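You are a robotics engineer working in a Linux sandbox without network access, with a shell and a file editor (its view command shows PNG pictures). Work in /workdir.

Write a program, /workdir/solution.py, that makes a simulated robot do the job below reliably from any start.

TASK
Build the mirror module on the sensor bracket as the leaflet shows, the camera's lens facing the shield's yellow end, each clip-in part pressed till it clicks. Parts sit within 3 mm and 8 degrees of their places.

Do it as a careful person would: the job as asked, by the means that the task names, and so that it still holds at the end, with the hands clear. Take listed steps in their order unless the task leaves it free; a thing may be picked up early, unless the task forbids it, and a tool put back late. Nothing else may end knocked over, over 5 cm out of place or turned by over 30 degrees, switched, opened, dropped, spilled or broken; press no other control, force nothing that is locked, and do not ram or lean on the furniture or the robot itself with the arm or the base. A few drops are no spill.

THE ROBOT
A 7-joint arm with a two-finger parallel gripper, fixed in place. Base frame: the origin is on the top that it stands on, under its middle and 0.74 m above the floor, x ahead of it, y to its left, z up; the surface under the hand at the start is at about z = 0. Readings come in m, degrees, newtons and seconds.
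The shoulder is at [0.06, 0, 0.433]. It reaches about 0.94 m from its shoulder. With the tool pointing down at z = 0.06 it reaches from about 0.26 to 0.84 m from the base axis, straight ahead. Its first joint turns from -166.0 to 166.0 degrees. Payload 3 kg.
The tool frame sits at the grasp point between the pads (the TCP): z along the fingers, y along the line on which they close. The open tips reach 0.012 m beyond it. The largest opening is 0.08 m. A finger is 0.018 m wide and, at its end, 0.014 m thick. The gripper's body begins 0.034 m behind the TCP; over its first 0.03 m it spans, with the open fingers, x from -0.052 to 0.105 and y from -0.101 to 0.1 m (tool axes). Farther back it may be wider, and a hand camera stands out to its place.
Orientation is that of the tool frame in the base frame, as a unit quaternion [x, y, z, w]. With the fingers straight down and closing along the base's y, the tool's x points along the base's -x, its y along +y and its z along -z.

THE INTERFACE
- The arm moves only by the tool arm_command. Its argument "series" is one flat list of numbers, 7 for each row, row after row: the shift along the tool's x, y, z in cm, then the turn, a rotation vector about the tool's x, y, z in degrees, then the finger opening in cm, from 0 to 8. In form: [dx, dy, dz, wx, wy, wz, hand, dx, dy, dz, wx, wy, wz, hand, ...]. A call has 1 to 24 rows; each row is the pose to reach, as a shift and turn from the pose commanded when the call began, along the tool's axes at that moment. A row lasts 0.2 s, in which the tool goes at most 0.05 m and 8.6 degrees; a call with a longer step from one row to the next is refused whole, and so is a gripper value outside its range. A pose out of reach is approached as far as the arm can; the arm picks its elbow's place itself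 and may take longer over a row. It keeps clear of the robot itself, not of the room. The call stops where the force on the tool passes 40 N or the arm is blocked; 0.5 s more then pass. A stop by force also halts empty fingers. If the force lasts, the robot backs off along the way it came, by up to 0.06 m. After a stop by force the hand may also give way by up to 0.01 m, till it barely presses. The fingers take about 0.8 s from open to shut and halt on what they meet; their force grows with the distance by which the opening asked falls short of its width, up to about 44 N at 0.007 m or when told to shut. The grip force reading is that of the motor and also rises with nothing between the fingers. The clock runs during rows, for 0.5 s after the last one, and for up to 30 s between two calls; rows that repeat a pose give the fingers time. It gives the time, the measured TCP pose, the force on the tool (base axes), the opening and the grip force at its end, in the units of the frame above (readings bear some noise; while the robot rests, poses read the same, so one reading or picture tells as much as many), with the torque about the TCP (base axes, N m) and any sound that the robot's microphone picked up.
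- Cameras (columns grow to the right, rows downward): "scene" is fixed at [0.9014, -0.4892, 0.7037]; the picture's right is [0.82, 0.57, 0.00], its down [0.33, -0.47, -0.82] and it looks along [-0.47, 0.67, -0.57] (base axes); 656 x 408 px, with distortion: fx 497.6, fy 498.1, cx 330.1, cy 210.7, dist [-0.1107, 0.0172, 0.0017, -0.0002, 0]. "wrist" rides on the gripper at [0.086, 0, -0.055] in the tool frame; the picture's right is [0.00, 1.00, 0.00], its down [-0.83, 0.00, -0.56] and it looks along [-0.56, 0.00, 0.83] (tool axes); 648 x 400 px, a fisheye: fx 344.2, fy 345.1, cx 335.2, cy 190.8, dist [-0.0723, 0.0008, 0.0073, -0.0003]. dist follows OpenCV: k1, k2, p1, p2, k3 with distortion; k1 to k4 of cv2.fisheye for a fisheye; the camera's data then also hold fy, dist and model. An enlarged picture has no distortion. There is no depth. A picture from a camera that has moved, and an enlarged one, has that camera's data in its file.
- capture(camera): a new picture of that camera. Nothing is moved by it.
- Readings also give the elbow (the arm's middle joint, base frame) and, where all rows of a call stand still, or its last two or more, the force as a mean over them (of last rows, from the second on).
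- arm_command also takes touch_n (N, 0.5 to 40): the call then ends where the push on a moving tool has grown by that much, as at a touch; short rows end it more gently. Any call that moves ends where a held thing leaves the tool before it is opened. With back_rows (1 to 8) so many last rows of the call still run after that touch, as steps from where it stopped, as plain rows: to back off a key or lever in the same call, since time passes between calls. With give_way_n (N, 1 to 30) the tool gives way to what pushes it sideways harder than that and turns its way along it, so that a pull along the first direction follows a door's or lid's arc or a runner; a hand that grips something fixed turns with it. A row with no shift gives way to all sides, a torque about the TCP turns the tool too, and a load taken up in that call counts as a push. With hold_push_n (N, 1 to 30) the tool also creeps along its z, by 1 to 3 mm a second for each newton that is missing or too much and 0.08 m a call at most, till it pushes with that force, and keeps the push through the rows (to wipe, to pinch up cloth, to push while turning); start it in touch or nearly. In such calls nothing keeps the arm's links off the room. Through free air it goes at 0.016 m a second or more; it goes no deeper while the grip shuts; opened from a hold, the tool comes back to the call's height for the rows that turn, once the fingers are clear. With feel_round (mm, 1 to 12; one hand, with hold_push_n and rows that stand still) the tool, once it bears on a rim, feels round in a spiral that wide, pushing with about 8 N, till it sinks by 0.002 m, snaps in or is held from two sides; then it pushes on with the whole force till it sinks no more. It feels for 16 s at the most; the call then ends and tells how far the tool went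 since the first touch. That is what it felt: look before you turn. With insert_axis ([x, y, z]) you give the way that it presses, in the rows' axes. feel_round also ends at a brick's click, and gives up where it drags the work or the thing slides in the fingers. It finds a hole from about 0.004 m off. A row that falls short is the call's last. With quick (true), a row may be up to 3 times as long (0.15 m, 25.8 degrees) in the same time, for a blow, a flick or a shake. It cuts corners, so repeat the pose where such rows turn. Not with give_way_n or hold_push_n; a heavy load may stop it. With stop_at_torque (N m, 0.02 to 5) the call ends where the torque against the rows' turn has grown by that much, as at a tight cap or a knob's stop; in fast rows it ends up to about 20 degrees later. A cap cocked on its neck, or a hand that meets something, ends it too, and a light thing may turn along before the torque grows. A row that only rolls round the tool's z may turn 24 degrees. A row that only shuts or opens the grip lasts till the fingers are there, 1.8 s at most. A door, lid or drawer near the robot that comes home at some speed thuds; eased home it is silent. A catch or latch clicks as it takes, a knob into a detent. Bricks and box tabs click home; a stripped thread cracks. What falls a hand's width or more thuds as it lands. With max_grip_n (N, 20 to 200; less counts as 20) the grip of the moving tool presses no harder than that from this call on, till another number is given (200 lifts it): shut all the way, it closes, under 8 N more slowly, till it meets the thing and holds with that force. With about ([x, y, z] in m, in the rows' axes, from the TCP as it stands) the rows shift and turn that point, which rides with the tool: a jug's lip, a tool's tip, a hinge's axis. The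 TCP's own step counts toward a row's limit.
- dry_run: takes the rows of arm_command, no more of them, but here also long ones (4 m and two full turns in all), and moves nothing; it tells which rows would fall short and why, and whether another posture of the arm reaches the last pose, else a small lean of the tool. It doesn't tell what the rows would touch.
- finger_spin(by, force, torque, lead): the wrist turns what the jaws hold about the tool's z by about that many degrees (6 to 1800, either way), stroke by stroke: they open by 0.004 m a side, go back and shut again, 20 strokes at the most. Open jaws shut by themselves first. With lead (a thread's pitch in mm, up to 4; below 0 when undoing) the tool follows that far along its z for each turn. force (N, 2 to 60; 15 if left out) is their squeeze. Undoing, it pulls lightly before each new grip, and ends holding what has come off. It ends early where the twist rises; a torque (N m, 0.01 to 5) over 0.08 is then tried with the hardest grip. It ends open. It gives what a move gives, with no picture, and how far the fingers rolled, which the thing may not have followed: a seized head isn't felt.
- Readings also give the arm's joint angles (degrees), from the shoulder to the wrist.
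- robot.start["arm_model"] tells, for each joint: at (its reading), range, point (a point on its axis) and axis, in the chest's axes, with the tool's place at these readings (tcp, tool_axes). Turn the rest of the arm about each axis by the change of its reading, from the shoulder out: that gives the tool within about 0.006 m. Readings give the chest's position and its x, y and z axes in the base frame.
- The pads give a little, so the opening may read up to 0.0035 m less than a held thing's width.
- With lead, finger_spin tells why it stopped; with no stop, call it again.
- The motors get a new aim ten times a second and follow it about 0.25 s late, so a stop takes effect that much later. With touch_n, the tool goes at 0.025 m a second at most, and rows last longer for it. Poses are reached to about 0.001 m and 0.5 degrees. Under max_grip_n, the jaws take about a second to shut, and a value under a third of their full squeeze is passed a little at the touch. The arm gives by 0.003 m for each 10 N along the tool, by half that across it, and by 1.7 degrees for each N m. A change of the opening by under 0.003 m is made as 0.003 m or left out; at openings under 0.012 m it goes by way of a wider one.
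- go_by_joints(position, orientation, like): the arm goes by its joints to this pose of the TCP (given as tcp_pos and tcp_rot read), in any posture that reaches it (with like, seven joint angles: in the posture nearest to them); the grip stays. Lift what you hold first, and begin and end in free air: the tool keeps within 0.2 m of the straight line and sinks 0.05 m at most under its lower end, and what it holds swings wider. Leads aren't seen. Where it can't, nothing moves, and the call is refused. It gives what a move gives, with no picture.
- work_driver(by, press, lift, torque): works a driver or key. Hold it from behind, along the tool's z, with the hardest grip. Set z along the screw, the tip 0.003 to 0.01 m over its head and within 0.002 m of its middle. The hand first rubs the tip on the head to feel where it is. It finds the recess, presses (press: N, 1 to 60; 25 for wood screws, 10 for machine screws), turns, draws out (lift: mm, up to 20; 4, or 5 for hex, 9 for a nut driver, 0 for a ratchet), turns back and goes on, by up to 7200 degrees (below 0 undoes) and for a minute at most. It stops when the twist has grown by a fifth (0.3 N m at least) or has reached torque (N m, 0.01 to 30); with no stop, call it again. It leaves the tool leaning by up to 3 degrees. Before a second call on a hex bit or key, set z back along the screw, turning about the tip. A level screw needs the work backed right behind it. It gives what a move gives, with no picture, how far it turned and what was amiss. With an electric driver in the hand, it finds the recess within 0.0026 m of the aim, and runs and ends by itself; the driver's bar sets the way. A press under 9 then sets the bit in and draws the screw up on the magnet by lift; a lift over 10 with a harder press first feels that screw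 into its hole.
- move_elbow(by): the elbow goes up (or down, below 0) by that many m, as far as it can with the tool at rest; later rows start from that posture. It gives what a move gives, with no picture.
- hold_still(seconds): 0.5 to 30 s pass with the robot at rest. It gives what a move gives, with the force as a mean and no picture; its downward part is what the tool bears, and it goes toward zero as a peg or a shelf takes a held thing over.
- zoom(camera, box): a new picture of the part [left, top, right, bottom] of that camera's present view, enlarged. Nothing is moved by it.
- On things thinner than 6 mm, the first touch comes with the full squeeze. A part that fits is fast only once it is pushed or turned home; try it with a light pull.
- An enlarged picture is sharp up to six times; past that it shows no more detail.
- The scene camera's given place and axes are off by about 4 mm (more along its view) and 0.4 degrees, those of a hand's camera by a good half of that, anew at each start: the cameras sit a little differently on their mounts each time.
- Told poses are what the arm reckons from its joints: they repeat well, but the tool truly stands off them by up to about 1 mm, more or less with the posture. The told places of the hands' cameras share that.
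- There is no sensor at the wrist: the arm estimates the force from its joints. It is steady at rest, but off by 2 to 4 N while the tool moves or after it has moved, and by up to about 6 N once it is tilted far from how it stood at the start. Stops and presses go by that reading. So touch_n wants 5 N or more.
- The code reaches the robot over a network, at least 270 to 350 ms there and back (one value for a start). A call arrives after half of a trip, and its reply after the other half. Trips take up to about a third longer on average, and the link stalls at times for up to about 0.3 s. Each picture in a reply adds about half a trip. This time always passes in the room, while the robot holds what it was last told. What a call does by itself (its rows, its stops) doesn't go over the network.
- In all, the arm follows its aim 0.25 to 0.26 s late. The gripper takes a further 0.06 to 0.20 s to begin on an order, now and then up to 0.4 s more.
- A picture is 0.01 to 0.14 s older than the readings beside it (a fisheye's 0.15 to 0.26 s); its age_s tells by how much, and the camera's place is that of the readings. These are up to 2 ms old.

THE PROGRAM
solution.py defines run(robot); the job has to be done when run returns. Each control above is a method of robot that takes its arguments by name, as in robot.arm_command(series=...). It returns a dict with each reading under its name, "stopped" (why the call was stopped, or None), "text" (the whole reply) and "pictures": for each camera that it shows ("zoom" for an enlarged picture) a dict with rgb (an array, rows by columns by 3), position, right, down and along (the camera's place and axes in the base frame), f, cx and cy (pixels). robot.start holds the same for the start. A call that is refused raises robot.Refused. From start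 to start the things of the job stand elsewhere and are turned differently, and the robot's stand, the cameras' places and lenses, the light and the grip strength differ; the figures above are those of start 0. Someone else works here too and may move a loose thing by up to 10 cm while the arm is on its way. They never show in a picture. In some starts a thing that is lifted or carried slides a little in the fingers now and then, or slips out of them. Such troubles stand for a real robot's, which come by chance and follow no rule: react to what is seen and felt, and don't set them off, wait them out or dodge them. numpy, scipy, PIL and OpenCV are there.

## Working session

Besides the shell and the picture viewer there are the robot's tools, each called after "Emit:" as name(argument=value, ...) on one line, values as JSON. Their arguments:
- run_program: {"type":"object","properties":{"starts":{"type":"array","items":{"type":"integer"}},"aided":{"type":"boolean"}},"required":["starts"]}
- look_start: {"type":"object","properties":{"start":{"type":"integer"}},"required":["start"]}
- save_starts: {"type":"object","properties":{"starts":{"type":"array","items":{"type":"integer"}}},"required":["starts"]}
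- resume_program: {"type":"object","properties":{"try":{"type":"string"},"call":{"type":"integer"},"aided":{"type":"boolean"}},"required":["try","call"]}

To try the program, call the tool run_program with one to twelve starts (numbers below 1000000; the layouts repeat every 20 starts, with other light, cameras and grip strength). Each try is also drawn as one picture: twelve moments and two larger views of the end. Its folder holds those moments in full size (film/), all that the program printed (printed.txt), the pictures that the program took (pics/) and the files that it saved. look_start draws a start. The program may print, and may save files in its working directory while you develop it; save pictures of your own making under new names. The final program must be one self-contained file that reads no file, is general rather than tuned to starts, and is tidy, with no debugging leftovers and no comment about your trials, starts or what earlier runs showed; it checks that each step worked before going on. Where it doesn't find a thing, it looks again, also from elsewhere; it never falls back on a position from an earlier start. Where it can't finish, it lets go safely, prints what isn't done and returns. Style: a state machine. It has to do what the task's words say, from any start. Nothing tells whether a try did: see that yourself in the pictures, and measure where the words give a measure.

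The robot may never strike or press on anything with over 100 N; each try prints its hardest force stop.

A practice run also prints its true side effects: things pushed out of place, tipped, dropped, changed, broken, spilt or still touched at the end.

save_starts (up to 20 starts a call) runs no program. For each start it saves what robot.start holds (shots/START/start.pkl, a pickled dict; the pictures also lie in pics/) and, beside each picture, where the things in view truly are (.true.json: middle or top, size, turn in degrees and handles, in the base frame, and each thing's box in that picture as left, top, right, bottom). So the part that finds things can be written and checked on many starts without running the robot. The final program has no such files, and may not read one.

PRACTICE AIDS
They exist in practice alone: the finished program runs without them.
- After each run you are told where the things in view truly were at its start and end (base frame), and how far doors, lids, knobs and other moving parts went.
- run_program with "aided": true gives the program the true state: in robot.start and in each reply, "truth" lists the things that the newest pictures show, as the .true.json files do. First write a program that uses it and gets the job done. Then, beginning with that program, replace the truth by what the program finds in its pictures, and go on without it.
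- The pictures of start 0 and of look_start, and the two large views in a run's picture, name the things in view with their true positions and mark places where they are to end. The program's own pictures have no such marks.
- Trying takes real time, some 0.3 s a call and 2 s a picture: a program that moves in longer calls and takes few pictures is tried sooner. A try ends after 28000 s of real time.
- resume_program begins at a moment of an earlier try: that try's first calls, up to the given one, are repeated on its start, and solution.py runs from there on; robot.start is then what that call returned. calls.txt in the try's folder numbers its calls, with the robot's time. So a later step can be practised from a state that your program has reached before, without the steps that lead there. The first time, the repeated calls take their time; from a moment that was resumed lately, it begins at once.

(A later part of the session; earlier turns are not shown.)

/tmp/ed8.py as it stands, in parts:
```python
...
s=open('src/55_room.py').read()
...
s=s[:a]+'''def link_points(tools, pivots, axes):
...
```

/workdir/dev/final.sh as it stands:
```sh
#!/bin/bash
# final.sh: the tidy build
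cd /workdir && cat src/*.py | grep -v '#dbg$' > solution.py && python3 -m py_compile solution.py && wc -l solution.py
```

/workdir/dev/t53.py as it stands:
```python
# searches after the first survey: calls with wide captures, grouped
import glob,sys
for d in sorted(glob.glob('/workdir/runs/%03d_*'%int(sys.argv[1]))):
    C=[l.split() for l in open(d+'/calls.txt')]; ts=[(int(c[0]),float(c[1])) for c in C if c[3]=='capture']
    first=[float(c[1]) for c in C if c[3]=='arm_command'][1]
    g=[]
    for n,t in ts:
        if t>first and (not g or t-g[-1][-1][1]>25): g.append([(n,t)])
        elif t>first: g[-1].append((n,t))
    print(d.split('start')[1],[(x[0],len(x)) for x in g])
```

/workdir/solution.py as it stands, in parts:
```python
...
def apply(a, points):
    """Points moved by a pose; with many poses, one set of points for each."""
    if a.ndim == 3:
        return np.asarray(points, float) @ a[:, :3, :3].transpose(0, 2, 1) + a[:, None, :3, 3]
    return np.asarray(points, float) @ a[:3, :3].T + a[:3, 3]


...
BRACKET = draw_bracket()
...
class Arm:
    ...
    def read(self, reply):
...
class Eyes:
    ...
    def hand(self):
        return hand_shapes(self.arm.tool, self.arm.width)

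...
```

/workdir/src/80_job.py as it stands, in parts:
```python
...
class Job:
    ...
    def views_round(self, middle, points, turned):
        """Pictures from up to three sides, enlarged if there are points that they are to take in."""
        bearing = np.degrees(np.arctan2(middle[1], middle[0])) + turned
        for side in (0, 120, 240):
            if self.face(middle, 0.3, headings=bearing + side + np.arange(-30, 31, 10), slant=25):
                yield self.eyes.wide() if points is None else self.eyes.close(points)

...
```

View /workdir/pics/f115.png

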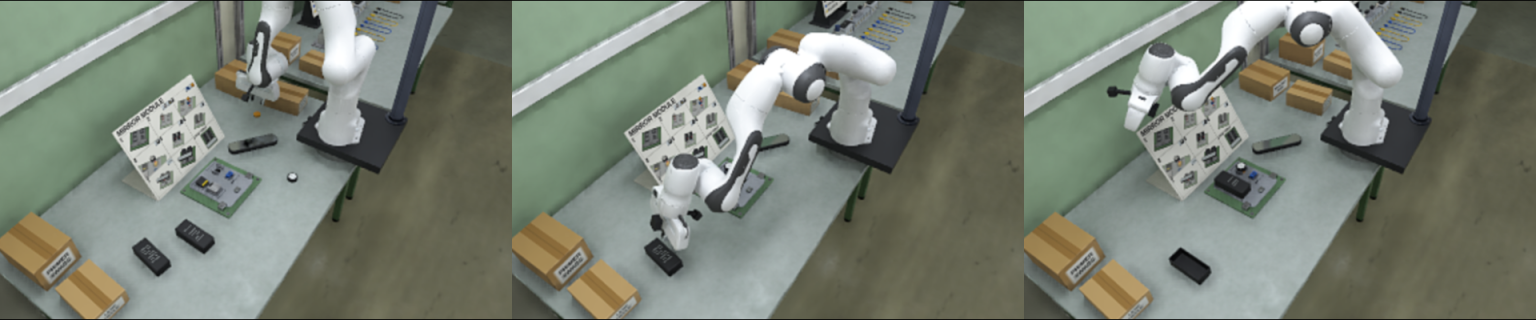

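```bash
cd /workdir && dev/final.sh; python3 dev/lint.py; grep -n -i -E "dbg|_snap|_tb|VERBOSE|open\(|pickle|start [0-9]|run [0-9]|trial" solution.py | head; awk 'length>125' solution.py | wc -l; cp solution.py dev/final_b.py; diff dev/final_a.py solution.py | head -170
```

```text
2451 solution.py
2030 124 seen = [(view, self.eyes.hand()) for view in self.views_round(guess[:3, 3], apply(guess, BRACKET.hul
634:    trials = np.array(list(itertools.product(*axes)))
639:    cell = np.clip(np.rint((trials @ rates.T + reach) / (2 * reach) * 80), 0, 80).astype(int)
640:    return values + trials[np.argmax(table[np.arange(len(table)), cell].sum(axis=1))]
1043:        trials = best + spans * np.array(list(itertools.product(np.linspace(-1, 1, cells), repeat=3)))
1044:        turns = Rotation.from_euler("z", trials[:, 2:], degrees=True).as_matrix()
1045:        places = plans[0].bracket @ poses(trials * [1, 1, 0], turns)
1046:        scores = np.zeros(len(trials))
1052:                values = sample(paper, pixels.reshape(len(trials), -1, 2))
1054:        best, spans = trials[np.argmax(scores)], 3 * spans / (cells - 1)
0
743a744,755
> def fit_in_height(view, shape, where, share, others):
>     """Refines a fit on the table, allowing for the arm's small error in height, which shows from close by."""
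>     ray, fits = unit(apply(where, shape.middle) - view.camera[:3, 3]), []
>     for depth in (0, -2, 2):
>         start = pose(depth * MM * ray) @ where
>         foot = pose(start[:3, 3])
>         shifted, closer = fit_freely(view, [(shape, start)], foot, (3, 3, 0.4, 0.01, 0.01, 0.01), others)
>         fits.append((shifted @ inverse(foot) @ start, closer - 0.02 * abs(depth)))
>     where, closer = max(fits, key=lambda fit: fit[1])
>     return where, max(share, closer)
> 
> 
761,762c773,782
< def calibrate(views, rough, others):
<     """The bracket's pose and the camera's mount, from views of the bracket and its rough pose in each."""
---
> def fit_bracket(view, guess, depth, reach, swing, hand):
>     """Pose of the bracket, were the camera `depth` mm further along its view than it is told to be."""
>     shift = pose(depth * MM * view.camera[:3, 2])
>     where, share = fit_on_table(view, BRACKET, inverse(shift) @ guess, reach, swing, hand, 0.4)
>     return shift @ where, share
> 
> 
> def calibrate(views, hands, guess, depth):
>     """The bracket's pose and the camera's mount, from views of the bracket and a guess at each."""
>     rough = [fit_bracket(view, guess, depth, 8, 3, hand)[0] for view, hand in zip(views, hands)]
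768c788
<     sights = [Sight(view, BRACKET, placer(view, k), hand) for k, (view, hand) in enumerate(zip(views, others))]
---
>     sights = [Sight(view, BRACKET, placer(view, k), hand) for k, (view, hand) in enumerate(zip(views, hands))]
771c791,792
<     values, share = settle(sights, np.r_[np.zeros(9), np.ravel(own)], spread, (1.2, 0.8, 0.4, 0.2, 0.12))
---
>     start = np.r_[np.zeros(5), depth, np.zeros(3), np.ravel(own)]
>     values, share = settle(sights, start, spread, (1.2, 0.8, 0.4, 0.2, 0.12))
1189a1211,1214
>     for other, there in traces[0].things:
>         if other is LEAFLET:                # what seems to reach into the leaflet is printed on it
>             corners = apply(inverse(there) @ where, shape.hull)
>             share *= ramp(other.distance(corners, np.zeros(len(corners)), 1.0).min(), -12 * MM, -6 * MM)
1857a1883
> DEPTHS = (-9, -4.5, 0, 4.5, 9)      # millimetres by which the hand's camera may sit off along its view
1971,1973c1997,1999
<     def bracket_in(self, view, guesses):
<         fits = [fit_on_table(view, BRACKET, guess @ about_z(half), 10, 5, self.eyes.hand(), 0.4)
<                 for guess in guesses for half in (0, 180)]
---
>     def bracket_in(self, view, guesses, depths=(0,)):
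>         fits = [fit_bracket(view, guess @ about_z(half), depth, 10, 5, self.eyes.hand())
>                 for guess in guesses for half in (0, 180) for depth in depths]
1986,1987c2012,2013
<             where, share = self.bracket_in(wide, bracket_guesses(wide))
<             if share > 0.4:
---
>             where, share = self.bracket_in(wide, bracket_guesses(wide), DEPTHS)
>             if share > 0.42:
2003,2009c2029,2031
<         views, rough, hands = [], [], []
<         turned = 40 * self.count("measure the bracket", 3)
<         for view in self.views_round(self.room.bracket[:3, 3], apply(self.room.bracket, BRACKET.hull), turned):
<             where, share = fit_on_table(view, BRACKET, self.room.bracket, 8, 3, self.eyes.hand(), 0.4)
<             if share > 0.4:
<                 views, rough, hands = [*views, view], [*rough, where], [*hands, self.eyes.hand()]
<         if len(views) < 2:
---
>         tries, guess = self.count("measure the bracket", 4), self.room.bracket
>         seen = [(view, self.eyes.hand()) for view in self.views_round(guess[:3, 3], apply(guess, BRACKET.hull), 40 * tries)]
>         if len(seen) < 2:
2011,2012c2033,2034
<         bracket, mount, share = calibrate(views, rough, hands)
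<         if share < 0.4:
---
>         bracket, mount, share = max((calibrate(*zip(*seen), guess, depth) for depth in DEPTHS), key=lambda fit: fit[2])
>         if share < (0.57 if tries < 3 else SURE):
2173c2195,2199
<         if not self.look_again(part):
---
>         missed = self.tries[self.step, "misses"]
>         if not self.look_again(part, lenient=missed > 0):
>             self.tries[self.step, "misses"] += 1
>             if missed:
>                 self.planner.refused.append(pick.tool)
2182,2183c2208,2210
<     def look_again(self, part):
<         """Measures a loose part from close by.  Tells whether it was there."""
---
>     def look_again(self, part, lenient=False):
>         """Measures a loose part from close by.  Tells whether it was there.  A part that a search has
>         just found anew may be judged leniently."""
2191a2219,2221
>         if max(share for _, share in fits) < 0.7 and not part.fallen:
>             fits.append(plan.best_fit(kind)[::-1])
>         fits = [fit_in_height(plan.view, kind.shape, *fit, plan.things) for fit in fits if fit[0] is not None]
2193,2195c2223
<         if share < 0.7 and not part.fallen:
<             share, where = max((share, where), plan.best_fit(kind), key=first)
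<         if share < (HELD if part.fallen else SURE):
---
>         if share < (HELD if part.fallen or lenient else SURE):
2198,2202c2226
<         if spins:
<             where = pose(where[:3, 3], before[:3, :3])
<         foot, spread = pose(where[:3, 3]), (3, 3, 0.4, 0.01, 0.01, 0.01)
<         shifted, _ = fit_freely(plan.view, [(kind.shape, where)], foot, spread, plan.things)
<         part.where, part.share = shifted @ inverse(foot) @ where, share
---
>         part.where, part.share = pose(where[:3, 3], before[:3, :3]) if spins else where, share
```

```bash
cd /workdir && python3 - <<'E'
p='/workdir/src/80_job.py'; s=open(p).read()
old='''        seen = [(view, self.eyes.hand()) for view in self.views_round(guess[:3, 3], apply(guess, BRACKET.hull), 40 * tries)]
'''
new='''        views = self.views_round(guess[:3, 3], apply(guess, BRACKET.hull), 40 * tries)
        seen = [(view, self.eyes.hand()) for view in views]
'''
assert old in s; open(p,'w').write(s.replace(old,new))
E
dev/final.sh; python3 dev/lint.py; cp solution.py dev/final_b.py
```

```text
2452 solution.py
```

Emit:
run_program(starts=[143,144,145,146,147,148,149,150,151,152], aided=false)

```text
start 143: the program ran to its end; ended at 725 s after 345 calls; force stops 0; side effects: none; picture: runs/045_start143/film.png
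truly, at the start (base frame, m): sensor lens middle [0.598, 0.223, 0.006], turned -17.0 degrees; glare shield middle [0.276, 0.294, 0.011], turned -80.0 degrees; lane camera middle [0.274, 0.172, 0.011], turned -18.0 degrees; light sensor middle [0.375, 0.092, 0.008], turned -28.0 degrees; humidity sensor middle [0.871, 0.112, 0.009], turned -113.0 degrees; sensor cover middle [0.187, 0.254, 0.018], turned 7.0 degrees; sensor cover middle [0.127, 0.416, 0.018], turned 168.0 degrees; mirror stem middle [0.557, 0.052, 0.012], turned -68.0 degrees; mirror head middle [0.723, 0.356, 0.013], turned -172.0 degrees
truly, at the end (base frame, m): sensor cover middle [0.483, 0.3, 0.04], turned 0.0 degrees; sensor cover middle [0.397, 0.3, 0.04], turned 180.0 degrees; mirror stem middle [0.44, 0.203, 0.053], turned 180.0 degrees; mirror head middle [0.44, 0.203, 0.088], turned 0.0 degrees; leaflet middle [0.461, 0.564, 0.133], turned 7.0 degrees
The mirror module is built.

start 144: the program ran to its end; ended at 607 s after 296 calls; force stops 0; side effects: none; picture: runs/045_start144/film.png
truly, at the start (base frame, m): sensor lens middle [0.669, -0.187, 0.006], turned 129.0 degrees; glare shield middle [0.332, 0.079, 0.011], turned 151.0 degrees; lane camera middle [0.325, -0.276, 0.011], turned 178.0 degrees; light sensor middle [0.521, -0.384, 0.008], turned 164.0 degrees; humidity sensor middle [0.647, -0.479, 0.009], turned -49.0 degrees; sensor cover middle [0.255, -0.047, 0.018], turned -130.0 degrees; sensor cover middle [0.222, 0.11, 0.018], turned -67.0 degrees; mirror stem middle [0.608, -0.569, 0.012], turned -50.0 degrees; mirror head middle [0.785, -0.299, 0.013], turned 121.0 degrees
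truly, at the end (base frame, m): sensor cover middle [0.493, -0.069, 0.04], turned -45.0 degrees; sensor cover middle [0.554, -0.129, 0.04], turned -45.0 degrees; mirror stem middle [0.455, -0.168, 0.053], turned -45.0 degrees; mirror head middle [0.455, -0.168, 0.087], turned -45.0 degrees; leaflet middle [0.673, 0.127, 0.133], turned -47.0 degrees
The mirror module is built.

start 145: the program ran to its end; ended at 715 s after 320 calls; force stops 0; side effects: none; picture: runs/045_start145/film.png
truly, at the start (base frame, m): sensor lens middle [0.789, 0.088, 0.006], turned 39.0 degrees; glare shield middle [0.302, 0.036, 0.011], turned 133.0 degrees; lane camera middle [0.39, 0.08, 0.011], turned 170.0 degrees; light sensor middle [0.707, 0.079, 0.008], turned 72.0 degrees; humidity sensor middle [0.501, 0.122, 0.009], turned 40.0 degrees; sensor cover middle [0.232, 0.221, 0.018], turned 13.0 degrees; sensor cover middle [0.053, 0.412, 0.018], turned 131.0 degrees; mirror stem middle [0.6, 0.401, 0.012], turned 59.0 degrees; mirror head middle [0.662, 0.265, 0.013], turned -178.0 degrees; leaflet middle [0.49, 0.597, 0.133], turned 3.0 degrees
truly, at the end (base frame, m): sensor cover middle [0.483, 0.3, 0.04], turned 0.0 degrees; sensor cover middle [0.397, 0.3, 0.04], turned 0.0 degrees; mirror stem middle [0.44, 0.203, 0.053], turned 0.0 degrees; mirror head middle [0.44, 0.203, 0.087], turned 180.0 degrees; leaflet middle [0.49, 0.597, 0.133], turned 3.0 degrees
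The mirror module is built.

start 146: the program ran to its end; ended at 972 s after 466 calls; force stops 0; side effects: none; picture: runs/045_start146/film.png
truly, at the start (base frame, m): sensor lens middle [0.849, 0.133, 0.006], turned 36.0 degrees; glare shield middle [0.427, 0.084, 0.011], turned 53.0 degrees; lane camera middle [0.302, 0.021, 0.011], turned -68.0 degrees; light sensor middle [0.637, 0.009, 0.008], turned -26.0 degrees; humidity sensor middle [0.489, 0.079, 0.009], turned -106.0 degrees; sensor cover middle [0.163, 0.242, 0.018], turned 2.0 degrees; sensor cover middle [0.157, 0.444, 0.018], turned 30.0 degrees; mirror stem middle [0.635, 0.23, 0.012], turned 135.0 degrees; mirror head middle [0.83, 0.289, 0.013], turned -46.0 degrees
truly, at the end (base frame, m): sensor cover middle [0.397, 0.3, 0.04], turned 0.0 degrees; sensor cover middle [0.483, 0.3, 0.04], turned 0.0 degrees; mirror head middle [0.44, 0.203, 0.087], turned -180.0 degrees; leaflet middle [0.492, 0.541, 0.133], turned 5.0 degrees
The mirror module is built.

start 147: the program ran to its end; ended at 949 s after 447 calls; force stops 0; side effects: none; picture: runs/045_start147/film.png
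truly, at the start (base frame, m): sensor lens middle [0.709, 0.075, 0.006], turned 124.0 degrees; glare shield middle [0.229, 0.304, 0.011], turned 71.0 degrees; lane camera middle [0.425, 0.094, 0.011], turned 145.0 degrees; light sensor middle [0.572, 0.233, 0.008], turned 56.0 degrees; humidity sensor middle [0.463, 0.003, 0.009], turned -1.0 degrees; sensor cover middle [0.273, 0.052, 0.018], turned 10.0 degrees; sensor cover middle [0.066, 0.322, 0.018], turned 31.0 degrees; mirror stem middle [0.642, 0.146, 0.012], turned 81.0 degrees; mirror head middle [0.722, 0.263, 0.013], turned 25.0 degrees; leaflet middle [0.503, 0.563, 0.133], turned -11.0 degrees
truly, at the end (base frame, m): sensor cover middle [0.397, 0.3, 0.04], turned 180.0 degrees; sensor cover middle [0.483, 0.3, 0.04], turned 0.0 degrees; mirror stem middle [0.44, 0.203, 0.053], turned 0.0 degrees; mirror head middle [0.44, 0.203, 0.087], turned 180.0 degrees; leaflet middle [0.503, 0.563, 0.133], turned -11.0 degrees
The mirror module is built.

start 148: the program ran to its end; ended at 738 s after 359 calls; force stops 0; side effects: none; picture: runs/045_start148/film.png
truly, at the start (base frame, m): sensor lens middle [0.638, 0.242, 0.006], turned -117.0 degrees; glare shield middle [0.302, 0.094, 0.011], turned 7.0 degrees; lane camera middle [0.471, 0.121, 0.011], turned 126.0 degrees; light sensor middle [0.593, 0.4, 0.008], turned -37.0 degrees; humidity sensor middle [0.632, 0.179, 0.009], turned -6.0 degrees; sensor cover middle [0.207, 0.195, 0.018], turned 0.0 degrees; sensor cover middle [0.215, 0.379, 0.018], turned -119.0 degrees; mirror stem middle [0.746, 0.144, 0.012], turned -86.0 degrees; mirror head middle [0.763, 0.299, 0.013], turned -88.0 degrees
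truly, at the end (base frame, m): sensor cover middle [0.483, 0.3, 0.04], turned 0.0 degrees; sensor cover middle [0.397, 0.3, 0.04], turned 0.0 degrees; mirror stem middle [0.44, 0.203, 0.053], turned 0.0 degrees; mirror head middle [0.44, 0.203, 0.087], turned 180.0 degrees; leaflet middle [0.433, 0.59, 0.133], turned -11.0 degrees
The mirror module is built.

start 149: the program ran to its end; ended at 677 s after 319 calls; force stops 0; side effects: none; picture: runs/045_start149/film.png
truly, at the start (base frame, m): sensor lens middle [0.618, 0.268, 0.006], turned 50.0 degrees; glare shield middle [0.26, 0.305, 0.011], turned 85.0 degrees; lane camera middle [0.283, 0.211, 0.011], turned 25.0 degrees; light sensor middle [0.82, 0.262, 0.008], turned -7.0 degrees; humidity sensor middle [0.648, 0.134, 0.009], turned 89.0 degrees; sensor cover middle [0.167, 0.214, 0.018], turned -4.0 degrees; mirror stem middle [0.776, 0.167, 0.012], turned 152.0 degrees; mirror head middle [0.783, 0.346, 0.013], turned -180.0 degrees
truly, at the end (base frame, m): sensor cover middle [0.483, 0.3, 0.04], turned 0.0 degrees; sensor cover middle [0.397, 0.3, 0.04], turned 0.0 degrees; mirror stem middle [0.44, 0.203, 0.053], turned -180.0 degrees; mirror head middle [0.44, 0.203, 0.087], turned 0.0 degrees; leaflet middle [0.462, 0.509, 0.133], turned -6.0 degrees
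The mirror module is built.

start 150: the program ran to its end; ended at 739 s after 368 calls; force stops 0; side effects: none; picture: runs/045_start150/film.png
truly, at the start (base frame, m): sensor lens middle [0.287, 0.308, 0.006], turned -138.0 degrees; glare shield middle [0.266, 0.198, 0.011], turned 15.0 degrees; lane camera middle [0.381, 0.059, 0.011], turned 123.0 degrees; light sensor middle [0.526, 0.065, 0.008], turned -86.0 degrees; humidity sensor middle [0.634, 0.378, 0.009], turned -49.0 degrees; sensor cover middle [0.244, 0.076, 0.018], turned 33.0 degrees; sensor cover middle [0.028, 0.32, 0.018], turned 14.0 degrees; mirror stem middle [0.876, 0.171, 0.012], turned 175.0 degrees; mirror head middle [0.706, 0.171, 0.013], turned -53.0 degrees; leaflet middle [0.552, 0.584, 0.133], turned 12.0 degrees
truly, at the end (base frame, m): sensor cover middle [0.397, 0.3, 0.04], turned -180.0 degrees; sensor cover middle [0.483, 0.3, 0.04], turned 0.0 degrees; mirror head middle [0.44, 0.203, 0.087], turned 180.0 degrees; leaflet middle [0.552, 0.584, 0.133], turned 12.0 degrees
The mirror module is built.

start 151: the program ran to its end; ended at 821 s after 392 calls; force stops 0; side effects: none; picture: runs/045_start151/film.png
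truly, at the start (base frame, m): sensor lens middle [0.605, 0.143, 0.006], turned 42.0 degrees; glare shield middle [0.297, 0.07, 0.011], turned 16.0 degrees; lane camera middle [0.367, 0.105, 0.011], turned 104.0 degrees; light sensor middle [0.442, 0.074, 0.008], turned 116.0 degrees; humidity sensor middle [0.691, -0.005, 0.009], turned -77.0 degrees; sensor cover middle [0.244, 0.26, 0.018], turned 149.0 degrees; sensor cover middle [0.066, 0.28, 0.018], turned -67.0 degrees; mirror stem middle [0.597, 0.245, 0.012], turned 18.0 degrees; mirror head middle [0.813, 0.357, 0.013], turned 72.0 degrees
truly, at the end (base frame, m): sensor cover middle [0.397, 0.3, 0.04], turned 0.0 degrees; sensor cover middle [0.483, 0.3, 0.04], turned 0.0 degrees; mirror stem middle [0.44, 0.203, 0.053], turned 0.0 degrees; mirror head middle [0.44, 0.203, 0.087], turned 0.0 degrees; leaflet middle [0.453, 0.539, 0.133], turned -11.0 degrees
The mirror module is built.

start 152: the program ran to its end; ended at 779 s after 373 calls; force stops 0; side effects: none; picture: runs/045_start152/film.png
truly, at the start (base frame, m): sensor lens middle [0.101, -0.518, 0.006], turned 125.0 degrees; glare shield middle [0.294, -0.271, 0.011], turned 69.0 degrees; lane camera middle [0.189, -0.304, 0.011], turned -114.0 degrees; light sensor middle [0.037, -0.528, 0.008], turned -98.0 degrees; humidity sensor middle [0.086, -0.631, 0.009], turned -166.0 degrees; sensor cover middle [0.187, -0.181, 0.018], turned 28.0 degrees; sensor cover middle [0.066, -0.318, 0.018], turned -22.0 degrees; mirror stem middle [0.216, -0.718, 0.012], turned -116.0 degrees; mirror head middle [0.362, -0.606, 0.013], turned 3.0 degrees
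truly, at the end (base frame, m): sensor cover middle [0.3, -0.397, 0.04], turned -90.0 degrees; sensor cover middle [0.3, -0.483, 0.04], turned -90.0 degrees; mirror stem middle [0.203, -0.44, 0.053], turned 90.0 degrees; mirror head middle [0.203, -0.44, 0.087], turned -90.0 degrees; leaflet middle [0.513, -0.335, 0.133], turned -86.0 degrees
The mirror module is built.
```

```bash
cd /workdir; cmp solution.py dev/final_b.py && python3 dev/t53.py 45
```

```text
143 [((193, 395.0), 1), ((318, 668.4), 1)]
144 []
145 []
146 [((105, 211.7), 1), ((183, 379.7), 1), ((240, 493.8), 1), ((417, 869.2), 1)]
147 [((65, 132.2), 1), ((149, 308.2), 1), ((308, 653.5), 1)]
148 [((61, 127.2), 1), ((208, 420.0), 1)]
149 [((102, 211.7), 1)]
150 [((51, 95.2), 1), ((196, 376.6), 1)]
151 [((109, 230.8), 1), ((171, 351.8), 1), ((343, 716.4), 1)]
152 [((221, 452.1), 1), ((326, 681.6), 1)]
```

Emit:
run_program(starts=[153,154,155,156,157,158,159,160,161,162], aided=false)

```text
start 153: the program ran to its end; ended at 685 s after 338 calls; force stops 0; side effects: none; picture: runs/046_start153/film.png
truly, at the start (base frame, m): sensor lens middle [0.296, -0.019, 0.006], turned 170.0 degrees; glare shield middle [0.548, 0.359, 0.011], turned -113.0 degrees; lane camera middle [0.607, 0.275, 0.011], turned 115.0 degrees; light sensor middle [0.167, 0.1, 0.008], turned -151.0 degrees; humidity sensor middle [0.42, 0.012, 0.009], turned 78.0 degrees; sensor cover middle [0.693, 0.315, 0.018], turned -140.0 degrees; sensor cover middle [0.785, 0.397, 0.018], turned -10.0 degrees; mirror stem middle [0.324, 0.076, 0.012], turned 47.0 degrees; mirror head middle [0.364, -0.159, 0.013], turned 170.0 degrees
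truly, at the end (base frame, m): sensor cover middle [0.568, 0.143, 0.04], turned 45.0 degrees; sensor cover middle [0.507, 0.083, 0.04], turned 45.0 degrees; mirror stem middle [0.469, 0.182, 0.053], turned 45.0 degrees; mirror head middle [0.469, 0.182, 0.087], turned -135.0 degrees; leaflet middle [0.762, 0.007, 0.133], turned -124.0 degrees
The mirror module is built.

start 154: the program ran to its end; ended at 625 s after 289 calls; force stops 0; side effects: none; picture: runs/046_start154/film.png
truly, at the start (base frame, m): sensor lens middle [0.146, -0.471, 0.006], turned 10.0 degrees; glare shield middle [0.336, -0.26, 0.011], turned -146.0 degrees; lane camera middle [0.045, -0.304, 0.011], turned -13.0 degrees; light sensor middle [0.081, -0.475, 0.008], turned -136.0 degrees; humidity sensor middle [0.137, -0.596, 0.009], turned -93.0 degrees; sensor cover middle [0.215, -0.235, 0.018], turned -105.0 degrees; sensor cover middle [0.385, -0.041, 0.018], turned 150.0 degrees; mirror stem middle [0.362, -0.609, 0.012], turned 178.0 degrees; mirror head middle [0.32, -0.769, 0.013], turned -99.0 degrees
truly, at the end (base frame, m): sensor cover middle [0.3, -0.483, 0.04], turned -90.0 degrees; sensor cover middle [0.3, -0.397, 0.04], turned 90.0 degrees; mirror head middle [0.203, -0.44, 0.087], turned 90.0 degrees; leaflet middle [0.542, -0.558, 0.133], turned -84.0 degrees
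The mirror module is built.

start 155: the program ran to its end; ended at 944 s after 432 calls; force stops 0; side effects: none; picture: runs/046_start155/film.png
truly, at the start (base frame, m): sensor lens middle [0.025, -0.393, 0.006], turned 136.0 degrees; glare shield middle [0.645, -0.342, 0.011], turned -11.0 degrees; lane camera middle [0.612, -0.158, 0.011], turned -166.0 degrees; light sensor middle [0.282, -0.069, 0.008], turned -87.0 degrees; humidity sensor middle [0.295, -0.009, 0.009], turned 107.0 degrees; sensor cover middle [0.699, -0.211, 0.018], turned -4.0 degrees; sensor cover middle [0.838, -0.279, 0.018], turned 170.0 degrees; mirror stem middle [-0.042, -0.168, 0.012], turned 77.0 degrees; mirror head middle [0.21, -0.295, 0.013], turned -38.0 degrees; leaflet middle [0.436, -0.523, 0.133], turned -180.0 degrees
truly, at the end (base frame, m): sensor cover middle [0.503, -0.3, 0.04], turned 0.0 degrees; sensor cover middle [0.417, -0.3, 0.04], turned 180.0 degrees; mirror head middle [0.46, -0.203, 0.087], turned 0.0 degrees; leaflet middle [0.436, -0.523, 0.133], turned -180.0 degrees
The mirror module is built.

start 156: the program ran to its end; ended at 1224 s after 570 calls; force stops 0; side effects: none; picture: runs/046_start156/film.png
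truly, at the start (base frame, m): sensor lens middle [0.078, -0.428, 0.006], turned -49.0 degrees; glare shield middle [0.371, 0.227, 0.011], turned 62.0 degrees; lane camera middle [0.259, 0.132, 0.011], turned 69.0 degrees; light sensor middle [0.061, -0.336, 0.008], turned -164.0 degrees; humidity sensor middle [0.391, -0.2, 0.009], turned 97.0 degrees; sensor cover middle [0.19, 0.219, 0.018], turned -89.0 degrees; sensor cover middle [0.256, 0.341, 0.018], turned -33.0 degrees; mirror stem middle [0.338, -0.299, 0.012], turned -32.0 degrees; mirror head middle [0.393, -0.423, 0.013], turned 8.0 degrees; leaflet middle [0.545, 0.024, 0.133], turned -98.0 degrees; primer swab carton middle [0.58, 0.54, 0.055], turned -88.0 degrees
truly, at the end (base frame, m): sensor cover middle [0.3, 0.003, 0.04], turned -90.0 degrees; sensor cover middle [0.3, -0.083, 0.04], turned -90.0 degrees; mirror stem middle [0.203, -0.04, 0.053], turned 90.0 degrees; mirror head middle [0.203, -0.04, 0.088], turned -90.0 degrees; leaflet middle [0.545, 0.024, 0.133], turned -98.0 degrees
The mirror module is built.

start 157: the program ran to its end; ended at 705 s after 324 calls; force stops 0; side effects: none; picture: runs/046_start157/film.png
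truly, at the start (base frame, m): sensor lens middle [0.504, 0.024, 0.006], turned 8.0 degrees; glare shield middle [0.396, 0.229, 0.011], turned -83.0 degrees; lane camera middle [0.65, 0.447, 0.011], turned -126.0 degrees; light sensor middle [0.339, 0.142, 0.008], turned -127.0 degrees; humidity sensor middle [0.424, 0.141, 0.009], turned -134.0 degrees; sensor cover middle [0.474, 0.377, 0.018], turned 32.0 degrees; sensor cover middle [0.758, 0.485, 0.018], turned -150.0 degrees; mirror stem middle [0.208, 0.107, 0.012], turned -76.0 degrees; mirror head middle [0.34, -0.083, 0.013], turned -125.0 degrees
truly, at the end (base frame, m): sensor cover middle [0.639, 0.214, 0.04], turned 45.0 degrees; sensor cover middle [0.578, 0.153, 0.04], turned -135.0 degrees; mirror head middle [0.539, 0.252, 0.087], turned -135.0 degrees; leaflet middle [0.889, 0.096, 0.133], turned -148.0 degrees
The mirror module is built.

start 158: the program ran to its end; ended at 734 s after 356 calls; force stops 0; side effects: none; picture: runs/046_start158/film.png
truly, at the start (base frame, m): sensor lens middle [0.418, -0.323, 0.006], turned 100.0 degrees; glare shield middle [0.282, -0.078, 0.011], turned 103.0 degrees; lane camera middle [0.236, 0.202, 0.011], turned -89.0 degrees; light sensor middle [0.651, -0.236, 0.008], turned -140.0 degrees; humidity sensor middle [0.708, -0.415, 0.009], turned 60.0 degrees; sensor cover middle [0.318, -0.243, 0.018], turned -125.0 degrees; sensor cover middle [0.266, 0.062, 0.018], turned -163.0 degrees; mirror stem middle [0.718, -0.18, 0.012], turned 24.0 degrees; mirror head middle [0.819, -0.34, 0.013], turned 96.0 degrees
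truly, at the end (base frame, m): sensor cover middle [0.554, -0.129, 0.04], turned 135.0 degrees; sensor cover middle [0.493, -0.069, 0.04], turned -45.0 degrees; mirror stem middle [0.455, -0.167, 0.053], turned -45.0 degrees; mirror head middle [0.455, -0.167, 0.087], turned 135.0 degrees; leaflet middle [0.638, 0.123, 0.133], turned -50.0 degrees
The mirror module is built.

start 159: the program ran to its end; ended at 554 s after 273 calls; force stops 0; side effects: none; picture: runs/046_start159/film.png
truly, at the start (base frame, m): sensor lens middle [0.625, 0.297, 0.006], turned -127.0 degrees; glare shield middle [0.382, 0.115, 0.011], turned -54.0 degrees; lane camera middle [0.482, 0.091, 0.011], turned -74.0 degrees; light sensor middle [0.873, 0.129, 0.008], turned 42.0 degrees; humidity sensor middle [0.631, 0.362, 0.009], turned -108.0 degrees; sensor cover middle [0.232, 0.171, 0.018], turned -38.0 degrees; sensor cover middle [0.136, 0.327, 0.018], turned -108.0 degrees; mirror stem middle [0.706, 0.142, 0.012], turned -144.0 degrees; mirror head middle [0.779, 0.253, 0.013], turned 12.0 degrees
truly, at the end (base frame, m): sensor cover middle [0.397, 0.3, 0.04], turned 0.0 degrees; sensor cover middle [0.483, 0.3, 0.04], turned 180.0 degrees; mirror stem middle [0.44, 0.203, 0.053], turned 0.0 degrees; mirror head middle [0.44, 0.203, 0.087], turned 180.0 degrees; leaflet middle [0.368, 0.564, 0.133], turned 14.0 degrees
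The mirror module is built.

start 160: the program ran to its end; ended at 747 s after 345 calls; force stops 0; side effects: none; picture: runs/046_start160/film.png
truly, at the start (base frame, m): sensor lens middle [0.592, -0.004, 0.006], turned 158.0 degrees; glare shield middle [0.208, 0.146, 0.011], turned -179.0 degrees; lane camera middle [0.329, 0.084, 0.011], turned 33.0 degrees; light sensor middle [0.623, 0.239, 0.008], turned -10.0 degrees; humidity sensor middle [0.65, 0.139, 0.009], turned -119.0 degrees; sensor cover middle [0.198, 0.287, 0.018], turned -71.0 degrees; sensor cover middle [0.024, 0.38, 0.018], turned 3.0 degrees; mirror stem middle [0.542, 0.148, 0.012], turned 114.0 degrees; mirror head middle [0.675, 0.349, 0.013], turned -170.0 degrees
truly, at the end (base frame, m): sensor cover middle [0.397, 0.3, 0.04], turned 0.0 degrees; sensor cover middle [0.483, 0.3, 0.04], turned 0.0 degrees; mirror head middle [0.44, 0.203, 0.087], turned 0.0 degrees; leaflet middle [0.442, 0.594, 0.133], turned -4.0 degrees
The mirror module is built.

start 161: the program ran to its end; ended at 642 s after 310 calls; force stops 0; side effects: none; picture: runs/046_start161/film.png
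truly, at the start (base frame, m): sensor lens middle [0.6, -0.231, 0.006], turned -44.0 degrees; glare shield middle [0.467, -0.325, 0.011], turned -113.0 degrees; lane camera middle [0.284, -0.095, 0.011], turned 2.0 degrees; light sensor middle [0.655, -0.406, 0.008], turned 114.0 degrees; humidity sensor middle [0.524, -0.407, 0.009], turned 56.0 degrees; sensor cover middle [0.329, 0.034, 0.018], turned -43.0 degrees; sensor cover middle [0.211, 0.177, 0.018], turned -124.0 degrees; mirror stem middle [0.669, -0.202, 0.012], turned -114.0 degrees; mirror head middle [0.627, -0.515, 0.013], turned 133.0 degrees; leaflet middle [0.732, 0.016, 0.133], turned -36.0 degrees
truly, at the end (base frame, m): sensor cover middle [0.493, -0.069, 0.04], turned -45.0 degrees; sensor cover middle [0.554, -0.129, 0.04], turned -45.0 degrees; mirror head middle [0.455, -0.168, 0.087], turned -45.0 degrees; leaflet middle [0.732, 0.016, 0.133], turned -36.0 degrees
The mirror module is built.

start 162: the program ran to its end; ended at 848 s after 409 calls; force stops 0; side effects: none; picture: runs/046_start162/film.png
truly, at the start (base frame, m): sensor lens middle [0.643, -0.516, 0.006], turned 90.0 degrees; glare shield middle [0.309, -0.169, 0.011], turned 13.0 degrees; lane camera middle [0.339, 0.099, 0.011], turned 9.0 degrees; light sensor middle [0.659, -0.139, 0.008], turned -48.0 degrees; humidity sensor middle [0.782, -0.104, 0.009], turned 46.0 degrees; sensor cover middle [0.225, 0.014, 0.018], turned -56.0 degrees; sensor cover middle [0.226, 0.267, 0.018], turned -66.0 degrees; mirror stem middle [0.582, -0.204, 0.012], turned -83.0 degrees; mirror head middle [0.598, -0.399, 0.013], turned 53.0 degrees; leaflet middle [0.638, 0.172, 0.133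], turned -63.0 degrees
truly, at the end (base frame, m): sensor cover middle [0.483, -0.059, 0.04], turned 135.0 degrees; sensor cover middle [0.422, 0.002, 0.04], turned 135.0 degrees; mirror stem middle [0.384, -0.097, 0.053], turned -45.0 degrees; mirror head middle [0.384, -0.097, 0.087], turned 135.0 degrees; leaflet middle [0.638, 0.172, 0.133], turned -63.0 degrees
The mirror module is built.
```

```bash
cd /workdir && cmp solution.py dev/final_b.py && echo same && cat dev/t53.py && cat dev/t52.py && python3 dev/t53.py 46
```

```text
same
# searches after the first survey: calls with wide captures, grouped
import glob,sys
for d in sorted(glob.glob('/workdir/runs/%03d_*'%int(sys.argv[1]))):
    C=[l.split() for l in open(d+'/calls.txt')]; ts=[(int(c[0]),float(c[1])) for c in C if c[3]=='capture']
    first=[float(c[1]) for c in C if c[3]=='arm_command'][1]
    g=[]
    for n,t in ts:
        if t>first and (not g or t-g[-1][-1][1]>25): g.append([(n,t)])
        elif t>first: g[-1].append((n,t))
    print(d.split('start')[1],[(x[0],len(x)) for x in g])
# each inner part against its seat, in its check picture, with the try's own calibration
exec(open('/workdir/dev/lib.py').read())
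runs=pickle.load(open('/workdir/dev/layruns.pk','rb')); ims=[]
ds=sorted(glob.glob('runs/%03d_*'%int(sys.argv[1])))
for d in ds:
    s=int(d.split('start')[1]); job=offline(runs[s%20],0)[0]; B=job.room.bracket; row=[]
    F=sorted(glob.glob(d+'/pics/*zoom.png'),key=lambda f:int(os.path.basename(f).split('_')[0])); V=[load(f) for f in F[:3]]
    hands=[hand_shapes(v.camera@inverse(job.eyes.place),0.08) for v in V]
    B,mount,share=calibrate(V,[fit_on_table(v,BRACKET,B,8,3,h,0.4)[0] for v,h in zip(V,hands)],hands)
    seats=[(k.shape,B@pose(np.r_[at,h]*MM)) for k,at,h in LEAFLET_STEPS[:5]]
    calls=[l.split()[3] for l in open(d+'/calls.txt')]
    # a check picture follows a run of arm_commands (press, let go, rise)
    Z=[i for i,c in enumerate(calls) if c=='zoom']; assert len(Z)==len(F)
    V=[load(f,mount) for f,n in zip(F,Z) if calls[n-5:n]==['arm_command']*5]
    for i,(a,w) in enumerate(seats):
        best=(0,None)
        for v in V:
            loc=apply(inverse(v.camera),w[None,:3,3]); tool=v.camera@inverse(job.eyes.place@mount)
            if not 0.03<loc[0,2]<0.3 or np.linalg.norm((tool-w)[:2,3])>0.12: continue
            uv=v.project(apply(w,a.hull)); H,W=v.rgb.shape[:2]
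            if uv.min()<0 or uv[:,0].max()>W or uv[:,1].max()>H or np.linalg.norm(uv.mean(0)-[W/2,H/2])>0.25*W: continue
            b,qb=fit_freely(v,[(BRACKET,B),*seats[:i]],w,(1,1,1,.15,.15,.2),[(a,w)]); T=b@inverse(w)
            r,q=fit_freely(v,[(a,b)],b,(1.5,1.5,2,2,2,3),[(BRACKET,T@B)]+[(a2,T@w2) for a2,w2 in seats[:i]])
            if q>best[0]: best=(q,v,b,LEAFLET_STEPS[i][0].apart(r,b),qb)
        if best[1] is None: row.append('no view'); ims.append((i,np.zeros((160,160,3),np.uint8))); continue
        q,v,b,g,qb=best; row.append(f'{qb:.2f},{q:.2f} {g[0]*1000:.1f}mm/{g[1]:.1f}')
        im=ortho(v,b,0.012,-48,48,-48,48,0.6,0); cv2.putText(im,str(s),(3,14),0,0.5,(0,0,255),1); ims.append((i,im))
    print(s,f'{share:.2f}',' | '.join(row),flush=True)
tile([im for k in range(5) for i,im in ims if i==k],'inner.png',len(ds))
153 [((172, 336.7), 1)]
154 []
155 [((57, 125.4), 1), ((119, 264.1), 1), ((308, 666.8), 4), ((352, 774.0), 1)]
156 [((115, 241.6), 1), ((142, 297.6), 1), ((226, 514.1), 1), ((317, 698.4), 1), ((430, 926.8), 1), ((512, 1101.8), 1)]
157 []
158 [((116, 242.4), 1), ((308, 634.0), 1)]
159 []
160 [((166, 351.1), 1), ((260, 555.4), 1)]
161 [((99, 202.2), 1)]
162 [((211, 437.5), 1), ((249, 517.2), 1)]
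```

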